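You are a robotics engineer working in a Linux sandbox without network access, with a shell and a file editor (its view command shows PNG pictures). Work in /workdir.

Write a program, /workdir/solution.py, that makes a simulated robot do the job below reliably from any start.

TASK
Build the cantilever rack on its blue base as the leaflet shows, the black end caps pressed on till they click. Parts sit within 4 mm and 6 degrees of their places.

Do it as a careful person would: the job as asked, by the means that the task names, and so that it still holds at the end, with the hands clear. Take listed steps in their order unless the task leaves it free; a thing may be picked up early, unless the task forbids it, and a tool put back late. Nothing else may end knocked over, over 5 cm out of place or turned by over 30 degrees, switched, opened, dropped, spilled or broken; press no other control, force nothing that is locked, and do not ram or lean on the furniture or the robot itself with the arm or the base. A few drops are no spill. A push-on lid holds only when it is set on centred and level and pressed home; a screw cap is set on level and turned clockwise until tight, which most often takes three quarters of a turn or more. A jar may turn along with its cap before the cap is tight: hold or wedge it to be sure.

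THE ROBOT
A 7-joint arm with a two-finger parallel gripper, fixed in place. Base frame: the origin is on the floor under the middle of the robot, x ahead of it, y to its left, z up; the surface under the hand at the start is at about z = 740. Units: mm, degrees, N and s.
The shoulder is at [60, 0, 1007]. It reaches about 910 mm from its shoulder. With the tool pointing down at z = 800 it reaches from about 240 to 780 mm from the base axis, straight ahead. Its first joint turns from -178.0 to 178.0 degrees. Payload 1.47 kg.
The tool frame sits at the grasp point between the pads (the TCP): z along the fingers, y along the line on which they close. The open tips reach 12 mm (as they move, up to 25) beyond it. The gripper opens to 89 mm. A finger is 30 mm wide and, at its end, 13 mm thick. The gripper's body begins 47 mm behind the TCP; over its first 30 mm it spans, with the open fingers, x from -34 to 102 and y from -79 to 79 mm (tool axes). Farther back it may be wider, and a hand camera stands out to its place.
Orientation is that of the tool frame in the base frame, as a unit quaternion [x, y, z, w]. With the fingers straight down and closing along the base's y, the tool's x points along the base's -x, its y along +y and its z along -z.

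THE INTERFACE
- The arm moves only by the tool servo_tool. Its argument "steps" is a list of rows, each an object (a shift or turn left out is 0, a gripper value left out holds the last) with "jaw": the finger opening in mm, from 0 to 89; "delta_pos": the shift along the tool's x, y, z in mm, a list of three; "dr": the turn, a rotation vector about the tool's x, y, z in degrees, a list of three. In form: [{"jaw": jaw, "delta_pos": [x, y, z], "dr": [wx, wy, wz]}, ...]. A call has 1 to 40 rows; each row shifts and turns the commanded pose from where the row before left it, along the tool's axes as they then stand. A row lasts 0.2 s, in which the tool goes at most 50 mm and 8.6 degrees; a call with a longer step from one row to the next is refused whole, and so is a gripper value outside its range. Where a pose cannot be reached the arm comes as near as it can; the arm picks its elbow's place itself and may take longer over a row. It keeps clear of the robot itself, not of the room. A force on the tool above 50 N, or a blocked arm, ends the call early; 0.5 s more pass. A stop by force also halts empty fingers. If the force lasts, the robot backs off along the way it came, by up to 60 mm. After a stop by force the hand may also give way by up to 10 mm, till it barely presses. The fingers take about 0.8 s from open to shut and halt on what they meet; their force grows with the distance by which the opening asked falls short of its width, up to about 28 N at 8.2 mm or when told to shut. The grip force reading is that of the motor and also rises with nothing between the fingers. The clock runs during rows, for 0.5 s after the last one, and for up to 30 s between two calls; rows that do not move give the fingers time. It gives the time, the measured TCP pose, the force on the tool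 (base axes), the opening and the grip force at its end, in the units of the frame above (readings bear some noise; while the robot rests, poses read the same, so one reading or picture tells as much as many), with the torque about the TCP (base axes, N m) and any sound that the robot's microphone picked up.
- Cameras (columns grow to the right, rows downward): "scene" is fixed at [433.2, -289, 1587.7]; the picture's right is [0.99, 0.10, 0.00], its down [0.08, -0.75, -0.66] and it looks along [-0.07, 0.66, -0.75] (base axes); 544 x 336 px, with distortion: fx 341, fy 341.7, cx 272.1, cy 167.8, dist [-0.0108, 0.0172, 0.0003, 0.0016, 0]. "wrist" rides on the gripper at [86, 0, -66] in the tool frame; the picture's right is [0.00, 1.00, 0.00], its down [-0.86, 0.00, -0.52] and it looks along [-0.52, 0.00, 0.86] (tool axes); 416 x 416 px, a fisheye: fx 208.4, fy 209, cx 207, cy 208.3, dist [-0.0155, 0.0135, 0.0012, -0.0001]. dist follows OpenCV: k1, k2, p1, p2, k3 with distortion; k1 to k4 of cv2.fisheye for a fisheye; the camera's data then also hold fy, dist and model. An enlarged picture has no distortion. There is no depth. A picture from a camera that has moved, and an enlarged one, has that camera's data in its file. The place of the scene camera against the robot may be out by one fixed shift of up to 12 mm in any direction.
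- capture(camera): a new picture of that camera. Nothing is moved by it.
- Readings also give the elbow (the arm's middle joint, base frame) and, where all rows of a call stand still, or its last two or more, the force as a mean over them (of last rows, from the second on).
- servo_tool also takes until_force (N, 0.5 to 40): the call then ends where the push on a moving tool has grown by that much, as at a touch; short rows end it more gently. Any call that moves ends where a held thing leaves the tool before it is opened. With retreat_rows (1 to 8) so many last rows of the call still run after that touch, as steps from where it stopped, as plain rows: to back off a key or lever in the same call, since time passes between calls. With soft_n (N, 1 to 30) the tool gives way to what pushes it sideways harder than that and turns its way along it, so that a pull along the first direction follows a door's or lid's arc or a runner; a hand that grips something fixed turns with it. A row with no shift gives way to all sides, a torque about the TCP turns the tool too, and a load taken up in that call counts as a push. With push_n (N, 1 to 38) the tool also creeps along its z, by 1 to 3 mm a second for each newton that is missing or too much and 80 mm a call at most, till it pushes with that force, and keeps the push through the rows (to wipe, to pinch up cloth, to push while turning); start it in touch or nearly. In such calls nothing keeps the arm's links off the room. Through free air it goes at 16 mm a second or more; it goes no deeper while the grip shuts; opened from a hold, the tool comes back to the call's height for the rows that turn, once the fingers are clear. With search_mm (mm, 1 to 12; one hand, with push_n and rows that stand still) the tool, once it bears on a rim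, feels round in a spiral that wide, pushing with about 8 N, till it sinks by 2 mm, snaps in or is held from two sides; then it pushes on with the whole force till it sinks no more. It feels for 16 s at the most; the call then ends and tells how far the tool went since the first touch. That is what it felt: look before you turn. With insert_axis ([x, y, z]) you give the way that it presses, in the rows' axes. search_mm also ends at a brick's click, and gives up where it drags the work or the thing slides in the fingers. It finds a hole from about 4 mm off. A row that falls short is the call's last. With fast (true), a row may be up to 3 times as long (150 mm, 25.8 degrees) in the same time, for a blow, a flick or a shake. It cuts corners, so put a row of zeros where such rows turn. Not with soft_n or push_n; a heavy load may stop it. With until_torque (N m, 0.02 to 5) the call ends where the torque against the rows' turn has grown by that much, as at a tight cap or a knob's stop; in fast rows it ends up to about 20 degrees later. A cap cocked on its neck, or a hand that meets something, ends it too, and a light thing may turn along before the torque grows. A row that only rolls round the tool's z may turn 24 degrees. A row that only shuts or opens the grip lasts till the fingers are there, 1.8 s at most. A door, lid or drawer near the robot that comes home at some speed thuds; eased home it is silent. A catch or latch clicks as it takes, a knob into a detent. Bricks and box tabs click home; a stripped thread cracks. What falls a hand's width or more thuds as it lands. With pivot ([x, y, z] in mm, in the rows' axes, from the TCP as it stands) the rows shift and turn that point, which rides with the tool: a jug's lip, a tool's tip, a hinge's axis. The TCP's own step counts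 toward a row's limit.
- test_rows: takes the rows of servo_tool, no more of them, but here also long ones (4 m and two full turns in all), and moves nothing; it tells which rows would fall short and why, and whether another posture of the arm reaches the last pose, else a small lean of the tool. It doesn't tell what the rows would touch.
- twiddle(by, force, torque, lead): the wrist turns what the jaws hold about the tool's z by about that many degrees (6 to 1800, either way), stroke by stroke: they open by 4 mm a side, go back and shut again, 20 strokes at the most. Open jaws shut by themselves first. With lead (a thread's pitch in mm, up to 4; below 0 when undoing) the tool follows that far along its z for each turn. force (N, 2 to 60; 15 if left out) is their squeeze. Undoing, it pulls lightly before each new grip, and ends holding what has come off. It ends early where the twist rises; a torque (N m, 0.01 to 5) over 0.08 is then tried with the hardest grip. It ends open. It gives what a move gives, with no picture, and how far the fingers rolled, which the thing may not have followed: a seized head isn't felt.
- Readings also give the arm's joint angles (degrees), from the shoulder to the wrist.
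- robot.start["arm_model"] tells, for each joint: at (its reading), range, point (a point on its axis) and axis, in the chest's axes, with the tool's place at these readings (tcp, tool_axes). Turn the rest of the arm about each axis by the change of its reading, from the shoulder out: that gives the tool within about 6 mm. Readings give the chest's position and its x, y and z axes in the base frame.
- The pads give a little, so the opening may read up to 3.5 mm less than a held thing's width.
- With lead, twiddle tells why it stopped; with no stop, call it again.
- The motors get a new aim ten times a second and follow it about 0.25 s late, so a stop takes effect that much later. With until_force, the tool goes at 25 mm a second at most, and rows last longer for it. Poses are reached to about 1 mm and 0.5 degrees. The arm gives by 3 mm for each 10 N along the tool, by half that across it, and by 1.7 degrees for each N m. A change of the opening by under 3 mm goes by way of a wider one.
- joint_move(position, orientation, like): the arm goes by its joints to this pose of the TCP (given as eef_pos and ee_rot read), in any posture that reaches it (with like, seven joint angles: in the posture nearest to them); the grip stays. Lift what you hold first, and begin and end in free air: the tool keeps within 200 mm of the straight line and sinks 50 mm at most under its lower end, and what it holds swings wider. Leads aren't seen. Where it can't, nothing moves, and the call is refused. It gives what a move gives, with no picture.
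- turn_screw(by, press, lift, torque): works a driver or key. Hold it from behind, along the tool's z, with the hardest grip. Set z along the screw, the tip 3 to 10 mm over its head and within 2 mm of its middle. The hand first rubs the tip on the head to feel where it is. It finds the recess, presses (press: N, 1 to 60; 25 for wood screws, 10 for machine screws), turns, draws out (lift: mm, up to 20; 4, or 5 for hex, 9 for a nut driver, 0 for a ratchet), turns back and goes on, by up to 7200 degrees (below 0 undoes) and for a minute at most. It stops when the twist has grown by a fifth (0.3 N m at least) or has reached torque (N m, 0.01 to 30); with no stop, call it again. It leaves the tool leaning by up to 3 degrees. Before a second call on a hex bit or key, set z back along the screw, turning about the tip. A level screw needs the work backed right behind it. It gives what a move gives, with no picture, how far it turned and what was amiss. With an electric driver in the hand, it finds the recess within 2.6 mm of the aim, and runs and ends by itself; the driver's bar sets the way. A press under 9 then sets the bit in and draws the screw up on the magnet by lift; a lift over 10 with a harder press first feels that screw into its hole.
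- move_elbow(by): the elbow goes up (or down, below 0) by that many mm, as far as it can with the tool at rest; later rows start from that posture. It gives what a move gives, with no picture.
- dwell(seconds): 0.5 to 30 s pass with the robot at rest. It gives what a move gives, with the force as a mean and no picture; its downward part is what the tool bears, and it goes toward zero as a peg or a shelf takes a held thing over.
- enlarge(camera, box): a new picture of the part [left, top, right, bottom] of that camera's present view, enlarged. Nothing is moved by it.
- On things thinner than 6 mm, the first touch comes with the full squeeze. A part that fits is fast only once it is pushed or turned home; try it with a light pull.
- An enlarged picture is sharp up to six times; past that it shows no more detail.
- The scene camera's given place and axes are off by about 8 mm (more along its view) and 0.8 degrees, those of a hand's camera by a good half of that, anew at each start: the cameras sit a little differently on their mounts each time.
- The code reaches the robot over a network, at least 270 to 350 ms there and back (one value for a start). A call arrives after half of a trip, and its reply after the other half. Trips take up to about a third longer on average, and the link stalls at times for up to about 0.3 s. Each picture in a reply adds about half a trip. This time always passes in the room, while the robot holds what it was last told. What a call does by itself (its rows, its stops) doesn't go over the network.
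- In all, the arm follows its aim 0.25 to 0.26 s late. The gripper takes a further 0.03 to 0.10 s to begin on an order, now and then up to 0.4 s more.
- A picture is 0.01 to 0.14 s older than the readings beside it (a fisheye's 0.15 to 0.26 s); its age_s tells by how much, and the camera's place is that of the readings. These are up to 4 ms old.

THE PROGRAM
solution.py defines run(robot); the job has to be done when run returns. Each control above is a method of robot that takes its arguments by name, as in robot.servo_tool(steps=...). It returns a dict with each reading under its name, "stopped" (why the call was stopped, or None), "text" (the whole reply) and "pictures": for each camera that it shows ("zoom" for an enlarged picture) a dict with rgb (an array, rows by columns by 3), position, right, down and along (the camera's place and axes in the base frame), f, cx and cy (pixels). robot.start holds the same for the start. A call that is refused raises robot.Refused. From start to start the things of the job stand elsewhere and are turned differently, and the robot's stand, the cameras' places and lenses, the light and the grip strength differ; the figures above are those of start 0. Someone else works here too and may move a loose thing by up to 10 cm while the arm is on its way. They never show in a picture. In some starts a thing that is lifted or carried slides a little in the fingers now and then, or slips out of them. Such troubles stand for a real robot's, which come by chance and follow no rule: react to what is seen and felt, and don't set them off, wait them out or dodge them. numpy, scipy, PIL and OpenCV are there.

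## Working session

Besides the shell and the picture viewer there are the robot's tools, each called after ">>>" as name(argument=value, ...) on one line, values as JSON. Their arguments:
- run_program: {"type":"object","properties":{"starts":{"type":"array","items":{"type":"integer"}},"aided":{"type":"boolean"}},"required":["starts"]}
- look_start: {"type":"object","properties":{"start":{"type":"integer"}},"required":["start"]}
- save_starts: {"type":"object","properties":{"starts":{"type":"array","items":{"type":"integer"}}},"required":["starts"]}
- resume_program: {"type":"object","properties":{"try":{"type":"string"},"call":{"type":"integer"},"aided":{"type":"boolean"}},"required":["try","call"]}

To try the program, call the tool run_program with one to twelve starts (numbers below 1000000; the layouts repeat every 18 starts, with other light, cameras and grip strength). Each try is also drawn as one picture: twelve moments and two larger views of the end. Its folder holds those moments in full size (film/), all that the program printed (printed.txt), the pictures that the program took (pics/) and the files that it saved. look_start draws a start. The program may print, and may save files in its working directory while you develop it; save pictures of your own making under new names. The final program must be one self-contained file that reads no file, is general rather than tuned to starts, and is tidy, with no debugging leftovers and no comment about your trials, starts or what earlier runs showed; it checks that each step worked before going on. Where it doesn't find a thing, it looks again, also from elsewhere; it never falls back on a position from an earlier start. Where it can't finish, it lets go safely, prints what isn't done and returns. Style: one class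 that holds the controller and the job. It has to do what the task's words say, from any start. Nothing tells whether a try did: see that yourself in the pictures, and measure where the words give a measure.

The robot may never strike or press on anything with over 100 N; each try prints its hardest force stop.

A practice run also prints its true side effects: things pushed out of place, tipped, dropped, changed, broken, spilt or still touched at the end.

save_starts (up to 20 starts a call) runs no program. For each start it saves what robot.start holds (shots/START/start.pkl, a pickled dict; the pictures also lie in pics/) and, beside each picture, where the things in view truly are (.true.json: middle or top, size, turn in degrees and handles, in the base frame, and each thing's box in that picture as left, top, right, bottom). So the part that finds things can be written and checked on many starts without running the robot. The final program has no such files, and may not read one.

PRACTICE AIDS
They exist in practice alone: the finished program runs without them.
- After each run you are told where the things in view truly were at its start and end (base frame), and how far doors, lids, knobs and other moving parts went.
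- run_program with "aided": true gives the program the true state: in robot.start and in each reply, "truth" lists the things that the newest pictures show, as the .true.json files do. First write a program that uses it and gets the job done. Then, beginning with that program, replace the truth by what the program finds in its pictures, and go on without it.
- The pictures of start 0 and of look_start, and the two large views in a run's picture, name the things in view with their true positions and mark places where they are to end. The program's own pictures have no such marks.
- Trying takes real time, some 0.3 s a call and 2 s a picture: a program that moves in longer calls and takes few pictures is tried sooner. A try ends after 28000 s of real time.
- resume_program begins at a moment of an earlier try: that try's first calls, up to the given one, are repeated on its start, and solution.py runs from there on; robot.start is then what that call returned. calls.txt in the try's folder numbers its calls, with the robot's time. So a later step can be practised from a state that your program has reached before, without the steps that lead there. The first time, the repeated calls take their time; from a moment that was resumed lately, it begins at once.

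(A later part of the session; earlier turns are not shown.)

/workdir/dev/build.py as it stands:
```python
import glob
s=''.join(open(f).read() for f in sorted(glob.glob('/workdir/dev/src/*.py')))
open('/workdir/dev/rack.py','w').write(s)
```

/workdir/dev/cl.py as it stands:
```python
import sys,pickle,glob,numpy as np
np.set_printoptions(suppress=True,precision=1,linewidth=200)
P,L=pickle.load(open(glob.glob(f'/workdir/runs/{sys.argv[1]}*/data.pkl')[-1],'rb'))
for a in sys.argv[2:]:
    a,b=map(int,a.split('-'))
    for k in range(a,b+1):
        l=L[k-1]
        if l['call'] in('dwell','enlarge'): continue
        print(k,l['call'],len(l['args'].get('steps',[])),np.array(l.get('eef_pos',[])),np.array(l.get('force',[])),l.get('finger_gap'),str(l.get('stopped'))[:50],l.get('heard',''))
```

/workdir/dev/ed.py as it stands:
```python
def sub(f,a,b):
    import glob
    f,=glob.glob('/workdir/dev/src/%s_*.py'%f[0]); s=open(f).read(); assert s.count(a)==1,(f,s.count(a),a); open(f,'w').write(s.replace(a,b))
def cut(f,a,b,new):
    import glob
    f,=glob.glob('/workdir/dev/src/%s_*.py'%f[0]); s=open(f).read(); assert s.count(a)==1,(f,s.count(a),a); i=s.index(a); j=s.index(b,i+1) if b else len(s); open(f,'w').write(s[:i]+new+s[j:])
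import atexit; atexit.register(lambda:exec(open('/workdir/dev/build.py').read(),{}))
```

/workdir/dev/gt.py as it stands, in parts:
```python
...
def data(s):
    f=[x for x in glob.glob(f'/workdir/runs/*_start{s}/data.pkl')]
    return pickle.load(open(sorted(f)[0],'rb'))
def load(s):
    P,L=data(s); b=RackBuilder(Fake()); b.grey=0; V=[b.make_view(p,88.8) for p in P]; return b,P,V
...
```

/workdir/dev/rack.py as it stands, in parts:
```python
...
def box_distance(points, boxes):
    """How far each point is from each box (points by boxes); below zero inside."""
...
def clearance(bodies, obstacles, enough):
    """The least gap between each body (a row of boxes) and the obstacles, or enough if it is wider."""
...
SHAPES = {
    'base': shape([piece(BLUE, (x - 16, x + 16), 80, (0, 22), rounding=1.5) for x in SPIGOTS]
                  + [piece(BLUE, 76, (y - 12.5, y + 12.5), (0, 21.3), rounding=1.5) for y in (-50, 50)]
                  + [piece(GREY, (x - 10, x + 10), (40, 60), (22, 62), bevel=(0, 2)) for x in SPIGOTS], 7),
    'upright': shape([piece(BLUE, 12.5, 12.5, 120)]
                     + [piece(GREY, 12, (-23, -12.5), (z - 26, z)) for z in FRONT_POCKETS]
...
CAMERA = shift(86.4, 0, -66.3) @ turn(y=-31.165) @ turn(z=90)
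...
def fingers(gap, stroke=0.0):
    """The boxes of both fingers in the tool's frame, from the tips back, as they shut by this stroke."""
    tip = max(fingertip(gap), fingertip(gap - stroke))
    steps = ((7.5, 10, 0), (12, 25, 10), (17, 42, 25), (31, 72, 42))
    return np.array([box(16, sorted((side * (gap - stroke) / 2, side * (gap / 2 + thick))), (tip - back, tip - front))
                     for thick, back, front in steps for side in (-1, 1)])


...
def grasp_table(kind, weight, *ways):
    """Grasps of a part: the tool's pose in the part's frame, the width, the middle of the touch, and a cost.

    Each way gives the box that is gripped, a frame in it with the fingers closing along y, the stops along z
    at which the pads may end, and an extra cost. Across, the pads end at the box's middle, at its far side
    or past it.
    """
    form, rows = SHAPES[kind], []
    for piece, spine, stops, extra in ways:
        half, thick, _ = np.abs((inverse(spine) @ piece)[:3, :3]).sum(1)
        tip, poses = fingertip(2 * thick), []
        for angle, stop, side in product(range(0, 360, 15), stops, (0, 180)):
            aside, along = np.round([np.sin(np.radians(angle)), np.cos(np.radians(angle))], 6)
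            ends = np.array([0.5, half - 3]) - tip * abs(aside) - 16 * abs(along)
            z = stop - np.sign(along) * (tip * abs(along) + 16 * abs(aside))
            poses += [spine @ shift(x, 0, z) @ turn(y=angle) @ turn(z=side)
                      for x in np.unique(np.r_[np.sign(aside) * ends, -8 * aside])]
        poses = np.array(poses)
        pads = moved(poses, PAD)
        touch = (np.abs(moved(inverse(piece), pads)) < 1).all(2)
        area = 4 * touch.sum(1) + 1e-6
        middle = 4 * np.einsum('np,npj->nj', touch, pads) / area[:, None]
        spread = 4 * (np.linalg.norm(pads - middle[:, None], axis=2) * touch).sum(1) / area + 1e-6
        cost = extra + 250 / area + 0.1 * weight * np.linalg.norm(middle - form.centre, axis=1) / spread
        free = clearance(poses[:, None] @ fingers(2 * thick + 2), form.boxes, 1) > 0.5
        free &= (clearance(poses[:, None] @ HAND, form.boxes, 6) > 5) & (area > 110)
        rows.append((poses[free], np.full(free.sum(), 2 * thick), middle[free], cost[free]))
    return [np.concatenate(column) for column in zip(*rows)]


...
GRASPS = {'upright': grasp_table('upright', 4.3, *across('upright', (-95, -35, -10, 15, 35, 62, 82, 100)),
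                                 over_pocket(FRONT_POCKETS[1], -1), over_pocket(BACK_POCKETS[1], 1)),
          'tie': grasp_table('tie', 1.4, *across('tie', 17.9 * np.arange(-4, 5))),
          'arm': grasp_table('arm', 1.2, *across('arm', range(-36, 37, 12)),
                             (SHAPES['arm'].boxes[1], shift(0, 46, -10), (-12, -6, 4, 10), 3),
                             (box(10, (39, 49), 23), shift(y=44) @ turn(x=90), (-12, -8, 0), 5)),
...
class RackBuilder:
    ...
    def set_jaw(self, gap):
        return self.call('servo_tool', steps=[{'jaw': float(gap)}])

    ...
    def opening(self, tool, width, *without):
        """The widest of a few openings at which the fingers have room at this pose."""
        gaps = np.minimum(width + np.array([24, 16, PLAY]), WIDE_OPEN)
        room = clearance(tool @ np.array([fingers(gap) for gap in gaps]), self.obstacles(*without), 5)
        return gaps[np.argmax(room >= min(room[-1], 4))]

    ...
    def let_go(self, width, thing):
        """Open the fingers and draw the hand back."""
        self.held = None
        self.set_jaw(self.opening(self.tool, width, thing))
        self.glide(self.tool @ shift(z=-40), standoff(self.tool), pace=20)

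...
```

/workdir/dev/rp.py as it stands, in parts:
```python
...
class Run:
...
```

```bash
cd /workdir/dev; cat src/k_job.py; cat mksol.py devrun.py rp.py lg.sh lr.sh
```

```text
    # ------------------------------------------------------------ keeping track

    def is_gone(self, thing, views, least):
        """Whether so many of these views show the spot of a thing well, and most of those show it bare."""
        area, right, _ = self.coverage(thing.kind, thing.pose, self.sights(views, thing.kind, thing.pose, thing)).T
        well = area > 0.1 * SHAPES[thing.kind].area.sum()
        return well.sum() >= least and (right < 0.3 * area)[well].mean() > 0.5

    def is_seated(self, thing, views):
        """Whether these views show a part of the rack at its seat."""
        kind, seat = thing.kind, seat_of(thing.slot)
        sights = self.sights(views, kind, thing.pose, thing)
        pose, share = self.fit(kind, thing.pose, sights, (4, 3, 2), rack_play(kind))
        area, right, _ = self.coverage(kind, pose, sights).T
        off = difference(seat, pose)
        LOG('seated', kind, off, round(share, 2), right / (area + 1), TRUTH(kind, pose))
        return share > SEATED[kind] and (right > 0.5 * area + 20).any() and np.linalg.norm(off[:3]) < 3.5

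    def unseat(self, thing):
        LOG('UNSEAT', thing.kind)
        thing.slot.part = thing.slot = None

    def examine(self, thing):
        """Look closely at a part of the rack that bears no other; loosen it or strike it off if it is out of place."""
        kind, seat = thing.kind, seat_of(thing.slot)
        if any(bearer is thing.slot for other in self.rack() for bearer, _ in other.slot.seats):
            return
        self.empty_hand()
        views = self.look_round(seat[:3, 3], SHAPES[kind].reach + 35, 3, distances=(240, 320, 400), leans=(35, 50, 65))
        sights = self.sights(views, kind, seat, thing)
        labels = self.unclaimed(views, SHAPES[kind].colours[0], thing)
        fits = [self.appraise(kind, seat @ shift(z=rise), sights, labels, (4, 3, 2), thing)
                for rise in np.arange(0, DEPTHS[kind] + 4, 5)]
        best = max(fits, key=lambda fit: fit.score)
        off = difference(seat, best.pose)
        LOG('examine', kind, off, round(best.share, 2), best.sound, TRUTH(kind, best.pose))
        if best.sound and best.share > max(SEATED[kind], 0.5):
            if np.linalg.norm(off[:3]) > 3.7 or misfit(thing.slot, best.pose) > 7:
                thing.pose = best.pose
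                self.unseat(thing)
        elif self.is_gone(thing, views, 2) if kind in SYMMETRIES else len(views) > 1 and best.share < 0.45:
            self.forget(thing)

    def inspect(self, things):
        """Look the rack over, find it anew if it has been moved, and examine those of these parts that look amiss."""
        base, rack = self.steps[0][0].part, self.rack()
        views = self.look_round(base.pose[:3, 3] + 110 * UP, 260, 3, distances=(440, 520), leans=(36, 48))
        labels = self.unclaimed(views, BLUE, base)
        best = None
        for poses in ([base.pose], None):
            if not (best and best.sound and best.share > 0.6):
                fits = [self.appraise('base', pose, self.sights(views, 'base', pose, *rack), labels, (12, 8, 5, 3, 2))
                        for pose in poses or self.flat_poses(views, self.unclaimed(views, BLUE, *rack), 'base')]
                best = max(fits + [best] * bool(best), key=lambda fit: fit.score * fit.sound)
        LOG('inspect', difference(base.pose, best.pose), round(best.share, 2), best.sound, TRUTH('base', best.pose))
        change = np.linalg.norm(difference(base.pose, best.pose)) * best.sound
        if change > 1.5:
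            self.move_in_rack(base, best.pose)
        if change > 6:
            self.doubt_near(base.pose @ SHAPES['base'].boxes, 10)
            for thing in self.loose():
                thing.judged = False
        for thing in things[::-1]:
            if thing is not base and not self.is_seated(thing, views):
                self.examine(thing)

    def missing(self):
        return [kind for kind in PARTS if len(self.all_of(kind)) < SHAPES[kind].count]

    def shortfall(self):
        return sum(SHAPES[kind].count - len(self.all_of(kind)) for kind in PARTS)

    def update(self, views):
        """Strike off what these views show to be gone, and find in them what is missing; gives the unclear spots."""
        self.things = [thing for thing in self.things
                       if thing.slot or thing is self.held or thing.kind == 'leaflet' or not self.is_gone(thing, views, 2)]
        self.find_holders(views)
        for slot in self.open_slots():
            if slot.kind in self.missing():
                self.find_in_place(views, slot)
        unclear = [(kind, spot) for heights in (np.arange(6, 62, 7), np.arange(66, 280, 10))
                   for kind in self.missing() for spot in self.find(views, kind, heights)]
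        self.find_holders(views)
        self.adopt()
        return unclear

    def find_in_place(self, views, slot):
        """A part that slipped out over its place may have dropped into it."""
        kind, seat = slot.kind, seat_of(slot)
        labels = self.unclaimed(views, SHAPES[kind].colours[0])
        fit = self.appraise(kind, seat, self.sights(views, kind, seat), labels, (4, 3, 2))
        if fit.sound and fit.share > 0.5:
            self.add(kind, fit.pose)

    def adopt(self):
        """Count as fitted the loose parts that are seen to sit in the open places. A cap has to be heard."""
        for slot in self.open_slots():
            for thing in self.loose(slot.kind):
                if slot.kind != 'cap' and not slot.part and misfit(slot, thing.pose) < 3.5:
                    thing.slot, slot.part, thing.pose = slot, thing, seat_of(slot)

    def search(self, spot, reach=210):
        """Look round a spot where things may have changed, and find anew the loose part that was there."""
        views = self.look_round(np.r_[spot[:2], TABLE_Z + max(30, (spot[2] - TABLE_Z) / 2)], reach, 3,
                                distances=(300 + reach / 2, 380 + reach / 2))
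        stale = [thing for thing in self.loose() if np.linalg.norm(thing.pose[:3, 3] - spot) < 5 and len(views) > 1]
        self.things = [thing for thing in self.things if thing not in stale]
        self.update(views)
        LOG('search', spot, self.missing())

    def look_everywhere(self):
        self.surveys += 1
        self.rejected = []
        self.take_stock(self.survey(self.overview(*azimuth(self.table.top[:3, 3]) + np.array([-22, 22])), True))
        self.unfound = self.shortfall()

    def overview(self, *headings):
        """Wide pictures from high up, in these directions."""
        return [view for heading in sorted(headings, key=lambda angle: abs(angle - self.joints[0]))
                for view in self.look(np.r_[SHOULDER[:2], TABLE_Z] + 540 * turn(z=heading)[:3, 0], 900,
                                      distances=(620, 660), leans=(6, 14, 22))]

    def patches(self, wide, everywhere):
        """The middles of a few patches that cover the table where the wide views show things, or everywhere."""
        painted = np.isin(np.arange(CLAIMED + 1), (BLUE, GREEN, ORANGE, YELLOW, BLACK, WOOD))
        busy = self.likelihood(wide, self.unclaimed(wide, GREY), painted, *self.over_table([12]))[..., 0] > 0.3
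        cells = self.table.cells
        usable = (self.table.inset > 22) & (radius(cells) < 860)
        for leaflet in self.all_of('leaflet'):
            usable &= box_distance(cells.reshape(-1, 3), leaflet.pose @ LEAFLET_BACK).min(1).reshape(usable.shape) > 25
        todo = np.float32(usable * (busy + 0.02 * everywhere))
        middles = []
        while len(middles) < 10 and todo.sum() > 3:
            i, j = np.unravel_index((cv2.GaussianBlur(todo, (0, 0), 85 / CELL) * usable).argmax(), todo.shape)
            covered = np.linalg.norm(cells - cells[i, j], axis=2) < 175
            if todo[covered].sum() < 3:
                break
            middles.append(cells[i, j])
            todo[covered] = 0
        return middles

    def survey(self, wide, everywhere):
        """Picture the table patch by patch, from three sides each."""
        way = np.sign(azimuth(self.table.top[:3, 3]) - self.joints[0] + 0.01)
        return [view for middle in sorted(self.patches(wide, everywhere), key=lambda middle: way * azimuth(middle))
                for view in self.look_round(middle + 30 * UP, 215, 3, distances=(420, 480))]

    def take_stock(self, views):
        """Find what is missing in these views, and look more closely at the spots that they leave unclear."""
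        visited = []
        for kind, spot in self.update(views):
            if kind in self.missing() and len(visited) < 5 and all(np.linalg.norm((spot - other)[:2]) > 70 for other in visited):
                visited.append(spot)
                self.search(spot, 150)
        LOG('stock', self.missing(), [(t.kind, t.pose[:3, 3].round(), TRUTH(t.kind, t.pose)) for t in self.all_of('cap')])

    def explore(self):
        """Find the table and all that stands on it, keeping above everything until that is done."""
        self.glide(shift(z=max(1120 - self.tool[2, 3], 10)) @ self.tool)
        wide = self.overview(azimuth(self.tool[:3, 3]))
        self.map_table(wide)
        wide += self.overview(*azimuth(self.table.top[:3, 3]) + np.array([-22, 22]))
        self.map_table(wide)
        self.find_leaflet(wide)
        views, base = [], None
        while not base:
            if len(views) > 45:
                raise Stuck('the base is not in sight')
            views += self.survey(wide, bool(views))
            self.find_leaflet(wide + views)
            base = self.place_base(views)
        for roll in (90, -90):
            views += self.look(base.pose[:3, 3], 150, views[-1:], distances=(380, 460), rolls=(roll,))
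        base.pose = self.calibrate(base.pose, views, (6, 4, 3, 2, 2))
        base.slot, self.steps[0][0].part = self.steps[0][0], base
        LOG('mount', difference(CAMERA, self.mount), TRUTH('base', base.pose))
        self.map_table(wide + views)
        self.take_stock(views)
        if self.shortfall():
            self.look_everywhere()
        self.reserved = np.zeros((0, 4, 4))

    # ------------------------------------------------------------ the job

    def open_slots(self):
        """The places of the leaflet's first unfinished step that are still empty."""
        return next(filter(None, ([slot for slot in step if not slot.part] for step in self.steps)), [])

    def finished_rack(self, kind='cap'):
        """The boxes of the parts that are still to come, up to the last one of this kind."""
        slots = [slot for step in self.steps for slot in step]
        last = max(k for k, slot in enumerate(slots) if slot.kind == kind)
        return np.concatenate([np.zeros((0, 4, 4))]
                              + [seat_of(slot) @ SHAPES[slot.kind].boxes for slot in slots[:last + 1] if not slot.part])

    def is_cut_off(self, thing):
        """Whether a part would be hard to take once the rack has grown as far as it will have by then."""
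        thing.judged = True
        things, reserved = self.things, self.reserved
        stations = self.stations(thing.kind)
        self.things = [other for other in things if other is thing or other not in self.loose()]
        self.reserved = self.finished_rack(thing.kind)
        move = self.plan(thing.kind, self.sources(thing, False), [], stations)
        self.things, self.reserved = things, reserved
        return not move or move.cost > 20

    def blocker(self, boxes, planner):
        """The loose part near these boxes that has to go, along with any nearer ones, before there is a plan."""
        things = self.things
        gaps = {other: clearance((other.pose @ SHAPES[other.kind].boxes)[None], boxes, 300)[0] - 100 * (other.kind == 'upright')
                for other in self.loose() if not other.stays and other not in self.errands}
        try:
            for other in sorted(gaps, key=gaps.get)[:5]:
                self.things = [thing for thing in self.things if thing is not other]
                if gaps[other] < 80 and planner():
                    return other
            return None
        finally:
            self.things = things

    def run_errand(self, thing):
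        """Make a move towards having this part lie in the open: take it, or push it, or see to what blocks it."""
        for planner in (lambda: self.plan_aside(thing), lambda: self.plan_push(thing)):
            move = planner()
            SHOW(move)
            if move:
                return self.take(move)
            other = self.blocker(thing.pose @ SHAPES[thing.kind].boxes, planner)
            if other:
                return self.errands.append(other)
        thing.stays = True
        return self.errands.pop()

    def fetch(self, slots):
        """Make a move towards having a part for one of these places in the hand, and tell whether there was one."""
        kind = slots[0].kind
        things = self.loose(kind)

        def planner():
            return self.plan_from(self.loose(kind), self.stations(kind), self.goals(slots))

        move = planner()
        SHOW(move)
        if move:
            self.take(move)
            return True
        errand = next((thing for thing in things if not thing.stays), None)
        if things and not errand:
            errand = self.blocker(np.concatenate([seat_of(slot) @ SHAPES[kind].boxes for slot in slots]), planner)
        if errand:
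            self.errands.append(errand)
        elif self.surveys < 6:
            self.things = [thing for thing in self.things if thing not in self.loose()]
            self.look_everywhere()
        else:
            return False
        return True

    def advance(self):
        """Make the next move of the job, and tell whether there was one."""
        slots = self.open_slots()
        self.errands = [thing for thing in self.errands if thing in self.things]
        for thing in self.loose():
            if not (thing.judged or self.held or self.doubts or self.errands) and self.is_cut_off(thing):
                LOG('errand', thing.kind, thing.pose[:3, 3])
                self.errands.append(thing)
        kind = slots[0].kind if slots else None
        self.unfound = min(self.unfound, self.shortfall())
        if self.held:
            wanted = self.held.kind == kind and self.held not in self.errands and not self.held.unsure
            move = wanted and self.plan(kind, [], self.stations(kind), self.goals(slots))
            SHOW(move)
            if not move:
                self.put_away()
            elif move.site.slot:
                self.fit_in(move)
            else:
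                self.set_down(move)
        elif self.doubts:
            self.search(self.doubts.pop())
        elif self.shortfall() > self.unfound and self.surveys < 4:
            self.look_everywhere()
        elif not slots:
            self.inspect(self.rack())
            return bool(self.open_slots())
        elif self.errands:
            self.run_errand(self.errands[-1])
        else:
            return self.fetch(slots)
        return True

    def build(self):
        troubles = 0
        for _ in range(250):
            try:
                if troubles > 25 or not self.advance():
                    break
            except Stuck as trouble:
                LOG('STUCK', trouble)
                troubles += 1
        LOG('END', [slot.kind for slot in self.open_slots()])

    def finish(self):
        """Set down what is still held, and take the hand up and away."""
        for step in (self.empty_hand, lambda: self.overview(self.joints[0])):
            try:
                step()
            except (Stuck, self.robot.Refused) as trouble:
                print(f'Trouble: {trouble}.')

    def run(self):
        try:
            self.explore()
            self.build()
        except (Stuck, self.robot.Refused) as trouble:
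            print(f'Trouble: {trouble}.')
        self.finish()
        left = [slot.kind for step in self.steps[1:] for slot in step if not slot.part]
        print(f"Not done. Still to be fitted: {', '.join(left)}." if left else 'The rack is built.')


def run(robot):
    RackBuilder(robot).run()
# one file: library + recording proxy
import sys
lim=sys.argv[1] if len(sys.argv)>1 else '3600'
exec(open('/workdir/dev/build.py').read(),{})
r=open('/workdir/dev/rack.py').read(); d=open('/workdir/dev/devrun.py').read()
d=d[:d.index('def quick')].replace('import rack\nfrom rack import *\nfrom spy import *\n',"import types; rack=types.ModuleType('rack'); rack.Record=Record; Record.__module__='rack'; sys.modules['rack']=rack\n")
d=d.replace('rack.TRUTH=truth; rack.SHOW=show; rack.LOG=s.note=log;','globals().update(TRUTH=truth,SHOW=show,LOG=log); s.note=log;')
d=d[:d.index('def restore')]+d[d.index('class TimeUp'):]
open('/workdir/solution.py','w').write(r+open('/workdir/dev/spy.py').read()+d+'''
def run(robot):
    s,b=setup(robot,%s)
    try: b.run()
    except Exception: traceback.print_exc(file=sys.stdout)
    s.save(); print(len(s.pics),'real %%d cpu %%d'%%(time.time()-s.t0,time.process_time()-s.c0))
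'''%lim)
"""Helpers for development runs."""
import sys,os,re,pickle,time,traceback
import rack
from rack import *
from spy import *
np.set_printoptions(suppress=True,precision=1,linewidth=200)
def start_no(): return int(re.search(r'start(\d+)',os.getcwd()).group(1))
def snap(s,b):
    os.makedirs('snap',exist_ok=True)
    d={k:v for k,v in b.__dict__.items() if k not in ('robot','views') and not callable(v)}; d['reading']={k:v for k,v in b.reading.items() if k not in ('pictures','truth')}
    pickle.dump(d,open('snap/%04d.pkl'%(len(s.log)+s.first),'wb'))
def restore(b,run,call):
    b.__dict__.update(pickle.load(open('/workdir/runs/%s/snap/%04d.pkl'%(run,call),'rb')))
class TimeUp(Exception): pass
def setup(robot,limit=2400):
    LOGF=open('log.txt','w')
    s=Spy(robot); s.first=0; b=s.b=RackBuilder(s)
    adv=b.advance
    def advance(*a):
        snap(s,b)
        if time.time()-s.t0>limit: raise TimeUp
        return adv(*a)
    b.advance=advance
    def log(*a): print('%d %ds'%(len(s.log),time.time()-s.t0),*[np.array(x) if isinstance(x,list) and x and isinstance(x[0],float) else x for x in a],file=LOGF,flush=True)
    def truth(kind,pose,tool=None):
        c=[x for x in s.truth or [] if x['name'].endswith(kind)]
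        if not c: return ''
        p=pose[:3,3]+(31*UP if kind=='base' else 0); t=min(c,key=lambda x:np.linalg.norm(x['centre']-p))
        if np.linalg.norm(t['centre']-p)>60: return 'T?'
        e=(p-t['centre'])@(np.eye(3) if tool is None else tool[:3,:3])
        return 'T%s tilt %.0f/%.0f'%(e.round(1),np.degrees(np.arccos(np.clip(pose[2,2],-1,1))),t['tilt'])+('' if tool is None else ' G%s'%((t['centre']-tool[:3,3])@tool[:3,:3]).round(0))
    def show(m):
        if m: log('plan',m.site.slot and m.site.slot.kind or m.site.thing and m.site.thing.kind or 'down',round(m.cost,1),m.site.pose[:3,3].round(),m.grasp[:3,3].round(),m.grasp[:3,2],m.joints.round(),'ASKEW'*bool(m.site.askew))
    rack.TRUTH=truth; rack.SHOW=show; rack.LOG=s.note=log; return s,b
def quick(b):
    g=45+(start_no()-45)%18; th=pickle.load(open(f'/workdir/dev/gt/{g}.pkl','rb'))[0]; b.table=pickle.load(open(f'/workdir/dev/gt/table{g}.pkl','rb'))
    for k,p in th: b.add(k,levelled(p)@shift(z=9.5) if k=='cap' else p)
    b.glide(shift(z=max(1120-b.tool[2,3],10))@b.tool); b.reserved=np.zeros((0,4,4))
    base=b.all_of('base')[0]; V=[]
    for roll in (0,90,-90,0): V+=b.look(base.pose[:3,3],150,V,distances=(380,460),rolls=(roll,))
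    base.pose=b.calibrate(base.pose,V,(12,10,8,6,4,3,2,2)); base.slot=b.steps[0][0]; base.slot.part=base
    rack.LOG('mount',difference(CAMERA,b.mount))
from dv import *
import os
class Run:
    def __init__(s,name):
        s.dir=glob.glob(f'/workdir/runs/{name}*')[-1]; s.P,s.L=pickle.load(open(s.dir+'/data.pkl','rb'))
    def at(s,call):
        f=[x for x in sorted(glob.glob(s.dir+'/snap/*.pkl')) if int(x[-8:-4])<=call][-1]
        b=RackBuilder(Fake()); b.__dict__.update(pickle.load(open(f,'rb'))); return b
    def views(s,b,a,c): return [b.make_view(p,p['gap']) for p in s.P if a<=p['call']<=c]
    def rgb(s,call): return min(s.P,key=lambda p:abs(p['call']-call))['rgb']
    def truth(s,call): return next(l['truth'] for l in s.L[call-1::-1] if l.get('truth'))
def dbg(): rack.DEBUG=print
class Done(Exception): pass
class Replay:
    class Refused(Exception): pass
    def __init__(s,r,k,end): s.r=r; s.k=k; s.end=end; s.start=dict(pictures=dict(wrist=dict(f=208.4,cx=207,cy=208.3,rgb=np.zeros((416,416,3))))); s.truth=None
    def __getattr__(s,name):
        def f(**a):
            if s.k>=s.end: raise Done('end')
            l=s.r.L[s.k]; s.k+=1
            if l['call']!=name: raise Done('diverged at %d: %s for %s'%(s.k,name,l['call']))
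            if 'refused' in l: raise s.Refused(l['refused'])
            s.truth=l.get('truth') or s.truth
            return dict(l,pictures={'zoom':next((p for p in s.r.P if p['call']==s.k),None)})
        return f
def truthfn(get):
    def truth(kind,pose,tool=None):
        c=[x for x in get() or [] if x['name'].endswith(kind)]
        if not c: return ''
        p=pose[:3,3]+(31*UP if kind=='base' else 0); t=min(c,key=lambda x:np.linalg.norm(x['centre']-p))
        e=(p-t['centre'])@(np.eye(3) if tool is None else tool[:3,:3])
        return 'T%s tilt %.0f/%.0f'%(e.round(1),np.degrees(np.arccos(np.clip(pose[2,2],-1,1))),t['tilt'])
    return truth
def replay(r,call,end=None,cls=None):
    f=[x for x in sorted(glob.glob(r.dir+'/snap/*.pkl')) if int(x[-8:-4])<call][-1]
    b=(cls or RackBuilder)(Fake()); b.__dict__.update(pickle.load(open(f,'rb'))); R=b.robot=Replay(r,int(f[-8:-4]),end or call)
    rack.TRUTH=truthfn(lambda:R.truth); rack.LOG=lambda *a:print(R.k,*a)
    try:
        while True:
            try: b.advance()
            except Stuck as e: print('STUCK',e)
    except Done as e: print(e)
    return b
#!/bin/bash
# lg.sh run pattern [width]
for d in /workdir/runs/$1*; do echo "== ${d##*/}"; grep -hE "$2" $d/log.txt | sed 's/  */ /g; s/\[ /[/g; s/ \]/]/g; s/\. / /g; s/\.\]/]/g' | cut -c1-${3:-150}; done
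#!/bin/bash
# lr.sh run from to [width]
awk -v a=$2 -v b=$3 '$1>=a && $1<=b' /workdir/runs/$1*/log.txt | sed 's/  */ /g; s/\[ /[/g; s/ \]/]/g; s/\. / /g; s/\.\]/]/g' | cut -c1-${4:-170}
```

```bash
cd /workdir/dev; ./lr.sh 021_start153 150 240 | grep -v "stops so far" | head -60; python3 cl.py 021_start153 163-176 | cut -c1-260
```

```text
156 217s confirm upright [-0.5 -0.6 0.1 0.2 -0.1 -1.4] 0.8 [1 1] T[0.2 0.7 -0.6] tilt 90/90
156 218s plan upright 4.0 [707 -42 762] [0 20 16] [-0 -0.9 -0.5] [-12 41 0 94 44 43 -100] 
163 223s confirm upright [0.4 0.6 0.4 -0.1 -0 1.7] 0.74 [1 1] T[0.4 0.2 0.1] tilt 90/90
166 225s trim 2 [-0.1 0.3 -0] [0.2 -0.2 0.1]
167 226s took [0.1 -0.3 0.1 0.2 -0.2 0.1] 24.8 27.8
170 229s STUCK the upright slipped out of the fingers
179 236s search [706.6 -42.3 770] []
179 237s plan upright 3.3 [704 -39 763] [0 8 12] [-0 -1 -0.3] [-8 42 0 93 21 40 -75] 
186 242s confirm upright [-0.2 -0.9 0.1 0 -0 -1.2] 0.8 [1 1] T[0.1 0.6 -0.5] tilt 90/90
186 242s plan upright 4.4 [704 -39 762] [0 20 19] [-0 -0.7 -0.7] [-15 40 0 99 69 45 60] 
193 248s confirm upright [0.2 0.6 0 0 -0 -0.7] 0.84 [1 0.9] T[0.2 0.5 0.1] tilt 90/90
195 250s trim 1 [-0 -0.6 -0.1] [-0.1 0.2 -0]
196 251s took [0.4 -0.4 -0.3 -0.1 0.2 -0] 24.8 27.6
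200 256s shares 0.52 0.42
200 256s grip upright [9.5 0.4 -4.8 -1.8] 0.00 0.57 0.52 T[-0.7 -0.4 -0.8] tilt 90/90 G[1 0 28]
200 256s plan upright 0.6 [213 254 882] [0 20 19] [-0 -0.7 -0.7] [86 -4 -0 138 -32 82 148] 
205 265s shares 0.45 0.35
205 265s grip upright [4.4 0.2 3.1 -1.4] 0.00 1.03 0.45 T[0.1 -1.2 -0.5] tilt 0/0 G[1 1 28]
205 265s bearer base [-0.2 0.5 -0 -0 -0 -0.3] 0.16 T[0 0.8 0.2] tilt 0/0
215 280s inspect [-18.7 -160 -0.4 0 0 -21] 0.03 False T?
215 280s seated upright [0.1 0.2 0 -0.1 0 0] 0.06 [0 0 0.3] T[0.9 0.2 0.2] tilt 0/0
226 295s examine upright [0.2 0.4 28.5 -0.4 0.7 -6.9] 0.06 False T[0.7 0.4 28.7] tilt 1/0
226 295s plan upright 1.6 [213 254 882] [0 20 19] [-0 -0.7 -0.7] [86 -4 -0 138 -32 81 148] 
229 300s shares 0.3 0.08
229 300s grip upright [-1.8 0.1 -7 -13.4] 0.00 1.13 0.30 T[-0.9 -0.6 -3.2] tilt 0/1 G[2 1 30]
229 300s bearer base [-0.7 -1 -0 -0 0 -0.4] 0.09 T[0.7 -0.6 0.2] tilt 0/0
231 302s trim 1 [-0.2 0.5 -0.4] [0.4 -0.3 0.1]
232 303s in [0.8 -0 41.6 -0.3 0.3 -0.2] [-0.8 -1 -3.1] stopped in row 3: 
233 315s felt [0.4 3.6 1.1 -1.4 0.3 -0.2] [-0.8 0.2 -3.3] stopped in row 3: it sank and bears again, or is held from two sides; 
237 318s seated upright [0 -0.5 -0.1 0.2 -0 -0] 0.61 [0.9] T[1.3 0.2 0.1] tilt 0/0
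237 318s plan tie 6.5 [469 449 763] [36 0 34] [0 0 -1] [44 36 0 97 -0 47 104] 
164 servo_tool 4 [697.3 -56.5 783. ] [ 0.4  0.5 -0.7] 48.7 None 
165 servo_tool 2 [697.1 -58.1 783.4] [-0.3  0.1 -0.1] 48.7 None 
166 servo_tool 2 [697.5 -57.3 783.3] [ 0.  -0.4  0.2] 48.7 None 
167 servo_tool 1 [697.5 -56.5 783.4] [ 0.4 -1.1 -0.3] 24.8 None 
168 servo_tool 2 [696.4 -56.5 814. ] [-0.7  0.1  1.5] 0.0 None 
169 servo_tool 1 [698.2 -57.3 815.7] [ 0.1 -0.2 -0.5] 26.0 stopped in row 1: the force on the tool passed its 
170 servo_tool 5 [679.2 -82.3 882.9] [-0.6  0.5 -0.4] 24.5 None 
171 joint_move 0 [ 553.3 -174.5 1025.6] [-0.6  0.1  0.5] 24.5 None 
174 joint_move 0 [ 641.1   76.9 1066. ] [ 0.4  1.7 -0.4] 24.5 None 
```

```bash
cd /workdir/dev; python3 - <<'E'
import pickle
P,L=pickle.load(open('/workdir/runs/021_start153/data.pkl','rb'))
for k in (167,168): print(L[k]['text'][:900]); print(L[k]['args'])
print([p['call'] for p in P if 195<p['call']<240])
E
cat show.py; python3 show.py 021_start153:205,209,212,215,229,237
```

```text
time: 296.0
eef_pos: [696.4, -56.5, 814.0]
ee_rot: [0.851, 0.455, 0.234, -0.119]
force: [-0.7, 0.1, 1.5]
moment: [-0.01, 0.05, 0.01]
finger_gap: 0.0
gripper_force: 22.3
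joint angles: [-14.5, 36.8, 3.1, 96.5, 41.1, 42.0, -98.6]
elbow: [269.0, -53.5, 1210.7]
joints allow a turn about the tool's z of: [280.0, -130.0]
chest position: [-0.2, 0.1, 1006.9]
chest axes: [[1.0, 0.0, 0.0001], [0.0, 1.0, 0.0], [-0.0001, 0.0, 1.0]]
{'steps': [{'delta_pos': [15.2, 0.2, -25.9], 'dr': [-0.0, -0.0, -0.0]}, {}], 'until_force': 16}
time: 297.4
eef_pos: [698.2, -57.3, 815.7]
ee_rot: [0.851, 0.456, 0.232, -0.118]
force: [0.1, -0.2, -0.5]
mean force: [-0.11, -0.09, 3.6]
moment: [0.0, -0.02, 0.0]
finger_gap: 26.0
gripper_force: 1.1
joint angles: [-14.3, 36.9, 2.8, 96.0, 40.5, 42.3, -98.0]
elbow: [275.5, -51.6, 1207.0]
joints allow a turn about the tool's z of: [280.0, -130.0]
chest position: [-0.1, 0.1, 1006.9]
chest axes: [[1.0, 0.0, 0.0], [0.0, 1.0, 0.0], [0.0, 0.0, 1.0]]
stops so far: 1, the hardest at 50 N
stopped in row 1: the force on the tool passed its limit at 50 N (the readings are from after the stop); the commanded pose is now the measured one
{'steps': [{'jaw': 49.0}]}
[200, 205, 208, 212, 215, 218, 223, 226, 229, 237]
from t6 import *
def show(items,fn='/tmp/m.png',cols=3,size=520):
    ims=[];lab=[]
    for r,calls in items:
        P,L=pickle.load(open(glob.glob(f'/workdir/runs/*{r}/data.pkl')[-1],'rb')); b=RackBuilder(Fake())
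        for c in calls:
            p=min(P,key=lambda p:abs(p['call']-c)); q=p if 'things' in p else P[-2]; b.greys=[q['grey']]; v=b.make_view(p,p['gap']); b.mount=q['mount']; setworld(b,q)
            ims.append(overlay(b,v,p['rgb'],1.5)); lab.append('%s %d'%(r,p['call']))
    mont(ims,min(cols,len(ims)),fn,size,lab)
if __name__=='__main__':
    show([(a.split(':')[0],list(map(int,a.split(':')[1].split(',')))) for a in sys.argv[1:]])
```

View /tmp/m.png

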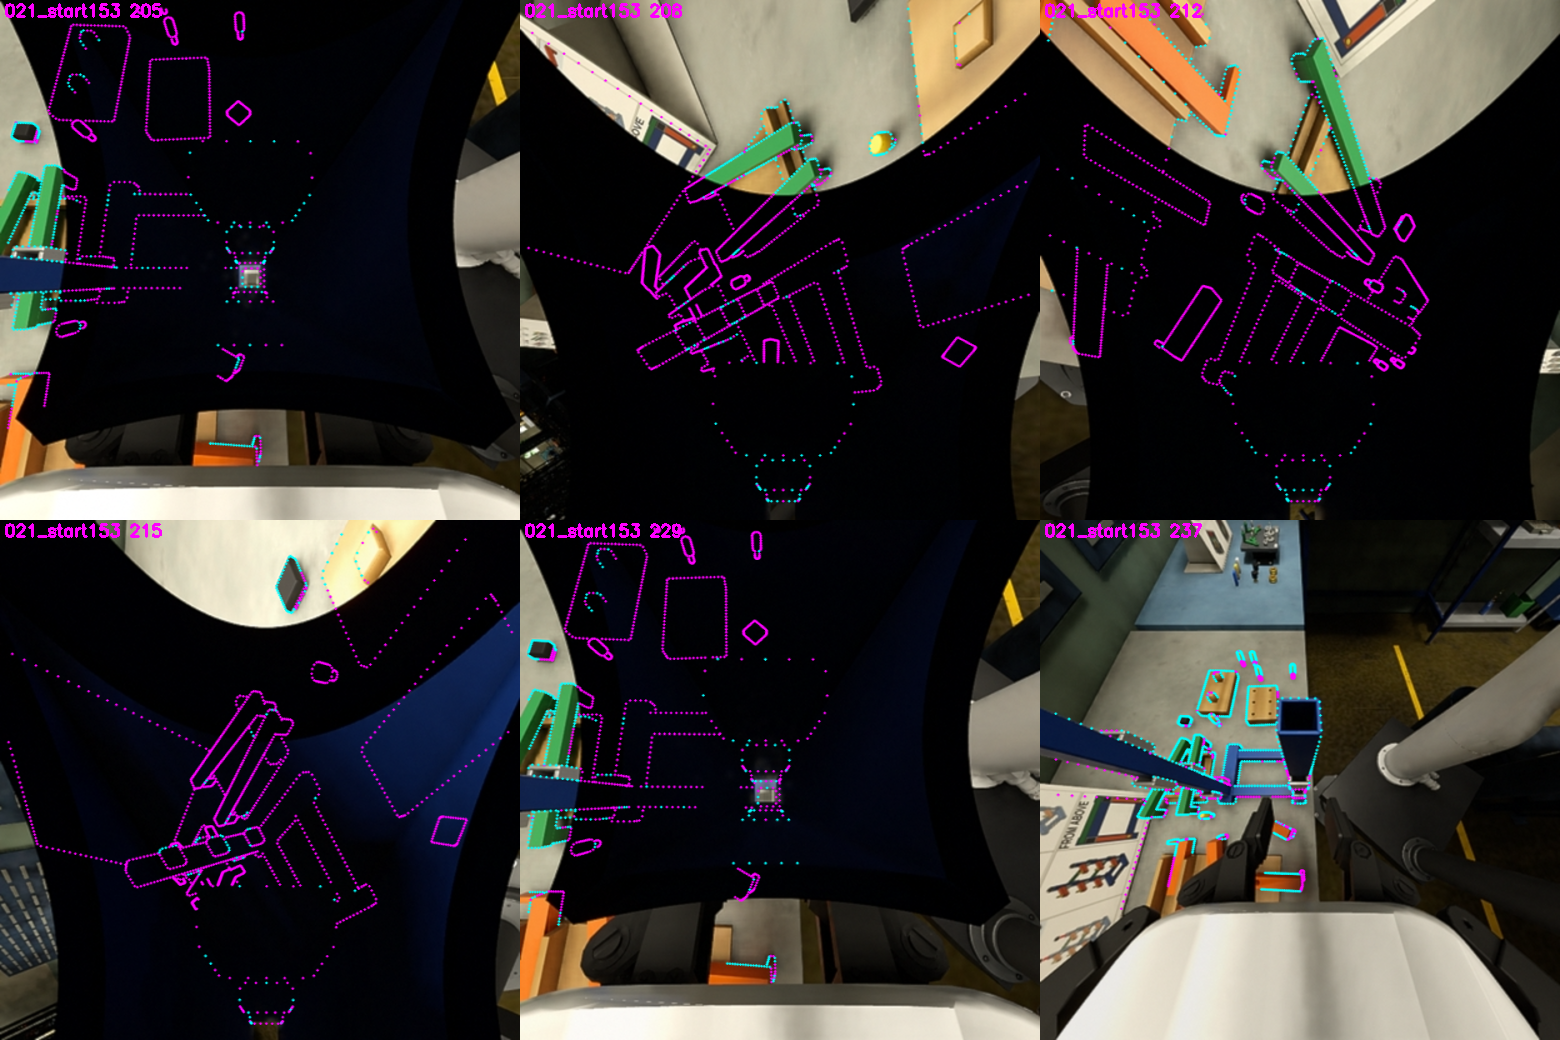

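```bash
cd /workdir/dev; cat > /tmp/e.py <<'E'
from ed import *
sub('e',"""        free = clearance(poses[:, None] @ fingers(2 * thick + 2), form.boxes, 1) > 0.5
""","""        lens = box_distance((poses @ CAMERA)[:, :3, 3], form.boxes).min(1)
        cost += (np.maximum(50 - lens, 0) / 12) ** 2
        free = (clearance(poses[:, None] @ fingers(2 * thick + 2), form.boxes, 1) > 0.5) & (lens > 25)
""")
sub('j',"""        \"\"\"Open the fingers and draw the hand back.\"\"\"
        self.held = None
        self.set_jaw(self.opening(self.tool, width, thing))
""","""        \"\"\"Open the fingers, unless they are empty, and draw the hand back.\"\"\"
        self.held = None
        if self.reading['finger_gap'] > 3:
            self.set_jaw(self.opening(self.tool, width, thing))
""")
E
python3 - <<'E'
import sys; sys.path.insert(0,'/workdir/dev')
from rack import *
for k,(g,w,t,q) in GRASPS.items():
    d=box_distance((g@CAMERA)[:,:3,3],SHAPES[k].boxes).min(1); print(k,len(g),np.histogram(d,[0,15,25,35,50,70,999])[0])
E
PYTHONPATH=. python3 /tmp/e.py; ./lg.sh 021_start152 "STUCK|ODD|REFUSED|search|stock|errand|UNSEAT|examine|inspect|SLID|END|confirm cap|confirm pin" 130 | grep -v "stops so far" | head -70
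```

```text
upright 954 [ 19  32  49  62 136 656]
tie 1184 [ 28  36  34  96 194 796]
arm 1332 [   0    0    8   23  178 1123]
pin 152 [  0   0   0   0   0 152]
cap 118 [  0   0   0   0   0 118]
== 021_start152
90 108s search [528 342 770] []
90 108s stock [] [('cap', array([713., 100., 749]), ''), ('cap', array([367., -35., 749]), '')]
90 112s errand arm [554.4 378.6 755.1]
109 172s search [525.4 371.7 770] []
109 173s errand arm [688.3 598.4 750.8]
132 200s STUCK the arm slipped out of the fingers
141 208s search [467.7 -264.1 770] []
141 210s errand pin [537 343.3 747.5]
162 255s search [504.2 379.9 770] []
172 271s STUCK the fingers met something on their way to the arm
203 309s confirm pin [2.8 -0.5 -0.4 1.8 -0.3 0] 0.55 [1 1] T[-0.8 -0.2 0.1] tilt 91/90
215 325s search [446.1 340.9 770] []
215 326s errand pin [447.1 339.3 748.1]
222 340s confirm pin [0.5 0.2 -0.5 0.1 -1.2 -0] 0.65 [1 1] T[-0.3 0.3 0.6] tilt 91/90
234 353s search [478.2 344.4 770] []
234 353s errand pin [473 342.9 748.2]
241 363s confirm pin [0.6 -0 -0.3 0.3 -0.5 -0] 0.62 [1 1] T[-0.8 -0 0.5] tilt 90/90
253 376s search [411.4 341.1 770] []
253 376s errand pin [415.9 335.7 748.5]
260 384s confirm pin [0.5 0.5 0.1 -0.3 -1.1 0] 0.48 [0.9 0.9] T[-1 -0.9 1] tilt 91/90
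272 398s search [427.9 393.5 770] []
405 549s grip tie SLID [0.7 -0.6 -2.2 0.9] 0.57 0.77 0.74 T[0.6 0.2 -1.3] tilt 90/90 G[-17 -14 25]
429 574s REFUSED 429 joint_move it found no way there; nothing moved [15 12 1 90 15 54 -83]
460 624s grip arm SLID [-0.9 -0.4 2.3 -0.9] 0.61 0.84 0.77 T[-0.5 -1.3 0.7] tilt 1/0 G[11 1 34]
507 674s confirm pin [0.3 -0.1 -0.6 -0.2 -0.1 0] 0.84 [1 0.9] T[-0.7 0.7 0.2] tilt 0/0
528 693s confirm pin [-0.3 -0.1 0.3 -0 0 0] 0.88 [1 0.9] T[-0.1 0.5 0.3] tilt 0/0
554 719s confirm pin [-0.1 -0.7 -0.9 0.9 -0.1 0] 0.81 [1 0.9] T[-0.1 -0.6 -0.5] tilt 0/0
637 819s confirm pin [0.2 -0.1 -0.5 0.8 0.2 0] 0.81 [0.9 0.9] T[-0 0.2 -0.1] tilt 0/0
668 871s confirm pin [-0.3 0.3 0.3 0.4 -0 -0] 0.9 [0.9 0.7] T[-0.9 -0.2 0.1] tilt 0/0
719 932s inspect [0.7 -0.5 0.3 -0 -0 0.2] 0.56 True T[-0.2 0.9 0.6] tilt 0/0
722 940s grip arm SLID [-1.5 -0.4 0.4 4.1] 0.36 0.65 0.82 T[0.9 -1.5 0] tilt 0/0 G[-28 14 33]
792 1024s confirm pin [-0.3 -0.1 0.6 0.4 0.4 -0] 0.87 [1 0.9] T[-0.4 0.6 0.4] tilt 0/0
821 1051s examine pin [-0.1 -1.5 -2.5 0.6 -0.4 -9] 0.73 True T[-0.9 0.2 0.2] tilt 1/1
829 1057s confirm pin [1.7 0.6 0.2 -0.2 -1.9 0] 0.73 [0.8 0.9] T[-0.1 -0.5 -0.1] tilt 90/90
836 1073s STUCK there is no free way
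853 1105s confirm pin [-1.2 0.1 0.6 0 -0 -0] 0.79 [1 0.9] T[-0.5 0.7 0.6] tilt 0/0
880 1138s confirm cap [-0.1 -0 0.4 0 0.1 -1] 0.35 [0.9 1] 
890 1147s search [712.8 99.9 770] []
899 1154s confirm cap [-0.7 0.2 2 0 -0 0.4] 0.22 [0.9 1] 
909 1162s search [713.3 99.5 770] ['cap']
917 1170s confirm cap [-0.2 0.3 1.6 0 0 0.3] 0.54 [0.9 0.9] 
941 1200s inspect [1 -0.3 0 -0 0 0.1] 0.59 True T[-0 0.7 0.4] tilt 0/0
956 1219s inspect [0.9 -0.5 0.4 -0 -0 0.1] 0.57 True T[-0.1 0.8 0.7] tilt 0/0
960 1225s grip cap SLID [0.3 -0.3 1.6 4] 0.51 0.75 0.83 
966 1241s ODD {'heard': 'snap'}
1072 1319s stock [] [('cap', array([562., 139., 1005]), ''), ('cap', array([713., 100., 748]), '')]
1079 1325s confirm cap [0 -1.1 3.2 -0.1 -0 -0] 0.33 [1 0.9] 
1090 1332s search [713.3 99.7 770] []
1097 1338s confirm cap [-0.9 -0.2 2.3 0 0 -0.5] 0.26 [1 1] 
1108 1345s search [713.2 99.8 770] ['cap']
1209 1416s stock [] [('cap', array([562., 139., 1005]), ''), ('cap', array([713., 100., 749]), '')]
1217 1423s confirm cap [-0.9 -0 3.1 0 -0 -0] 0.32 [1 1] 
1228 1430s search [713.4 99.8 770] []
1235 1435s confirm cap [-0.9 -0.2 2.3 0 -0 -0.5] 0.28 [0.9 1] 
1252 1465s ODD {'heard': 'snap'}
1267 1475s inspect [0.9 -0.4 -0 -0 0 0.1] 0.59 True T[-0.1 0.7 0.3] tilt 0/0
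1276 1482s examine pin [0.8 -0.4 -1.9 0.7 -0.3 -34.5] 0.42 True T[-0.5 -0.5 -0.5] tilt 1/1
1276 1482s END []
```

```bash
cd /workdir/dev; python3 - <<'E'
from rp import *
r=Run('021_start152'); print([p['call'] for p in r.P if 870<p['call']<920 or 1070<p['call']<1100])
E
python3 show.py 021_start152:877,880,896,899,914,917
```

```text
[872, 877, 880, 883, 887, 890, 896, 899, 902, 906, 909, 913, 917, 1072, 1076, 1079, 1083, 1087, 1090, 1094, 1097]
```

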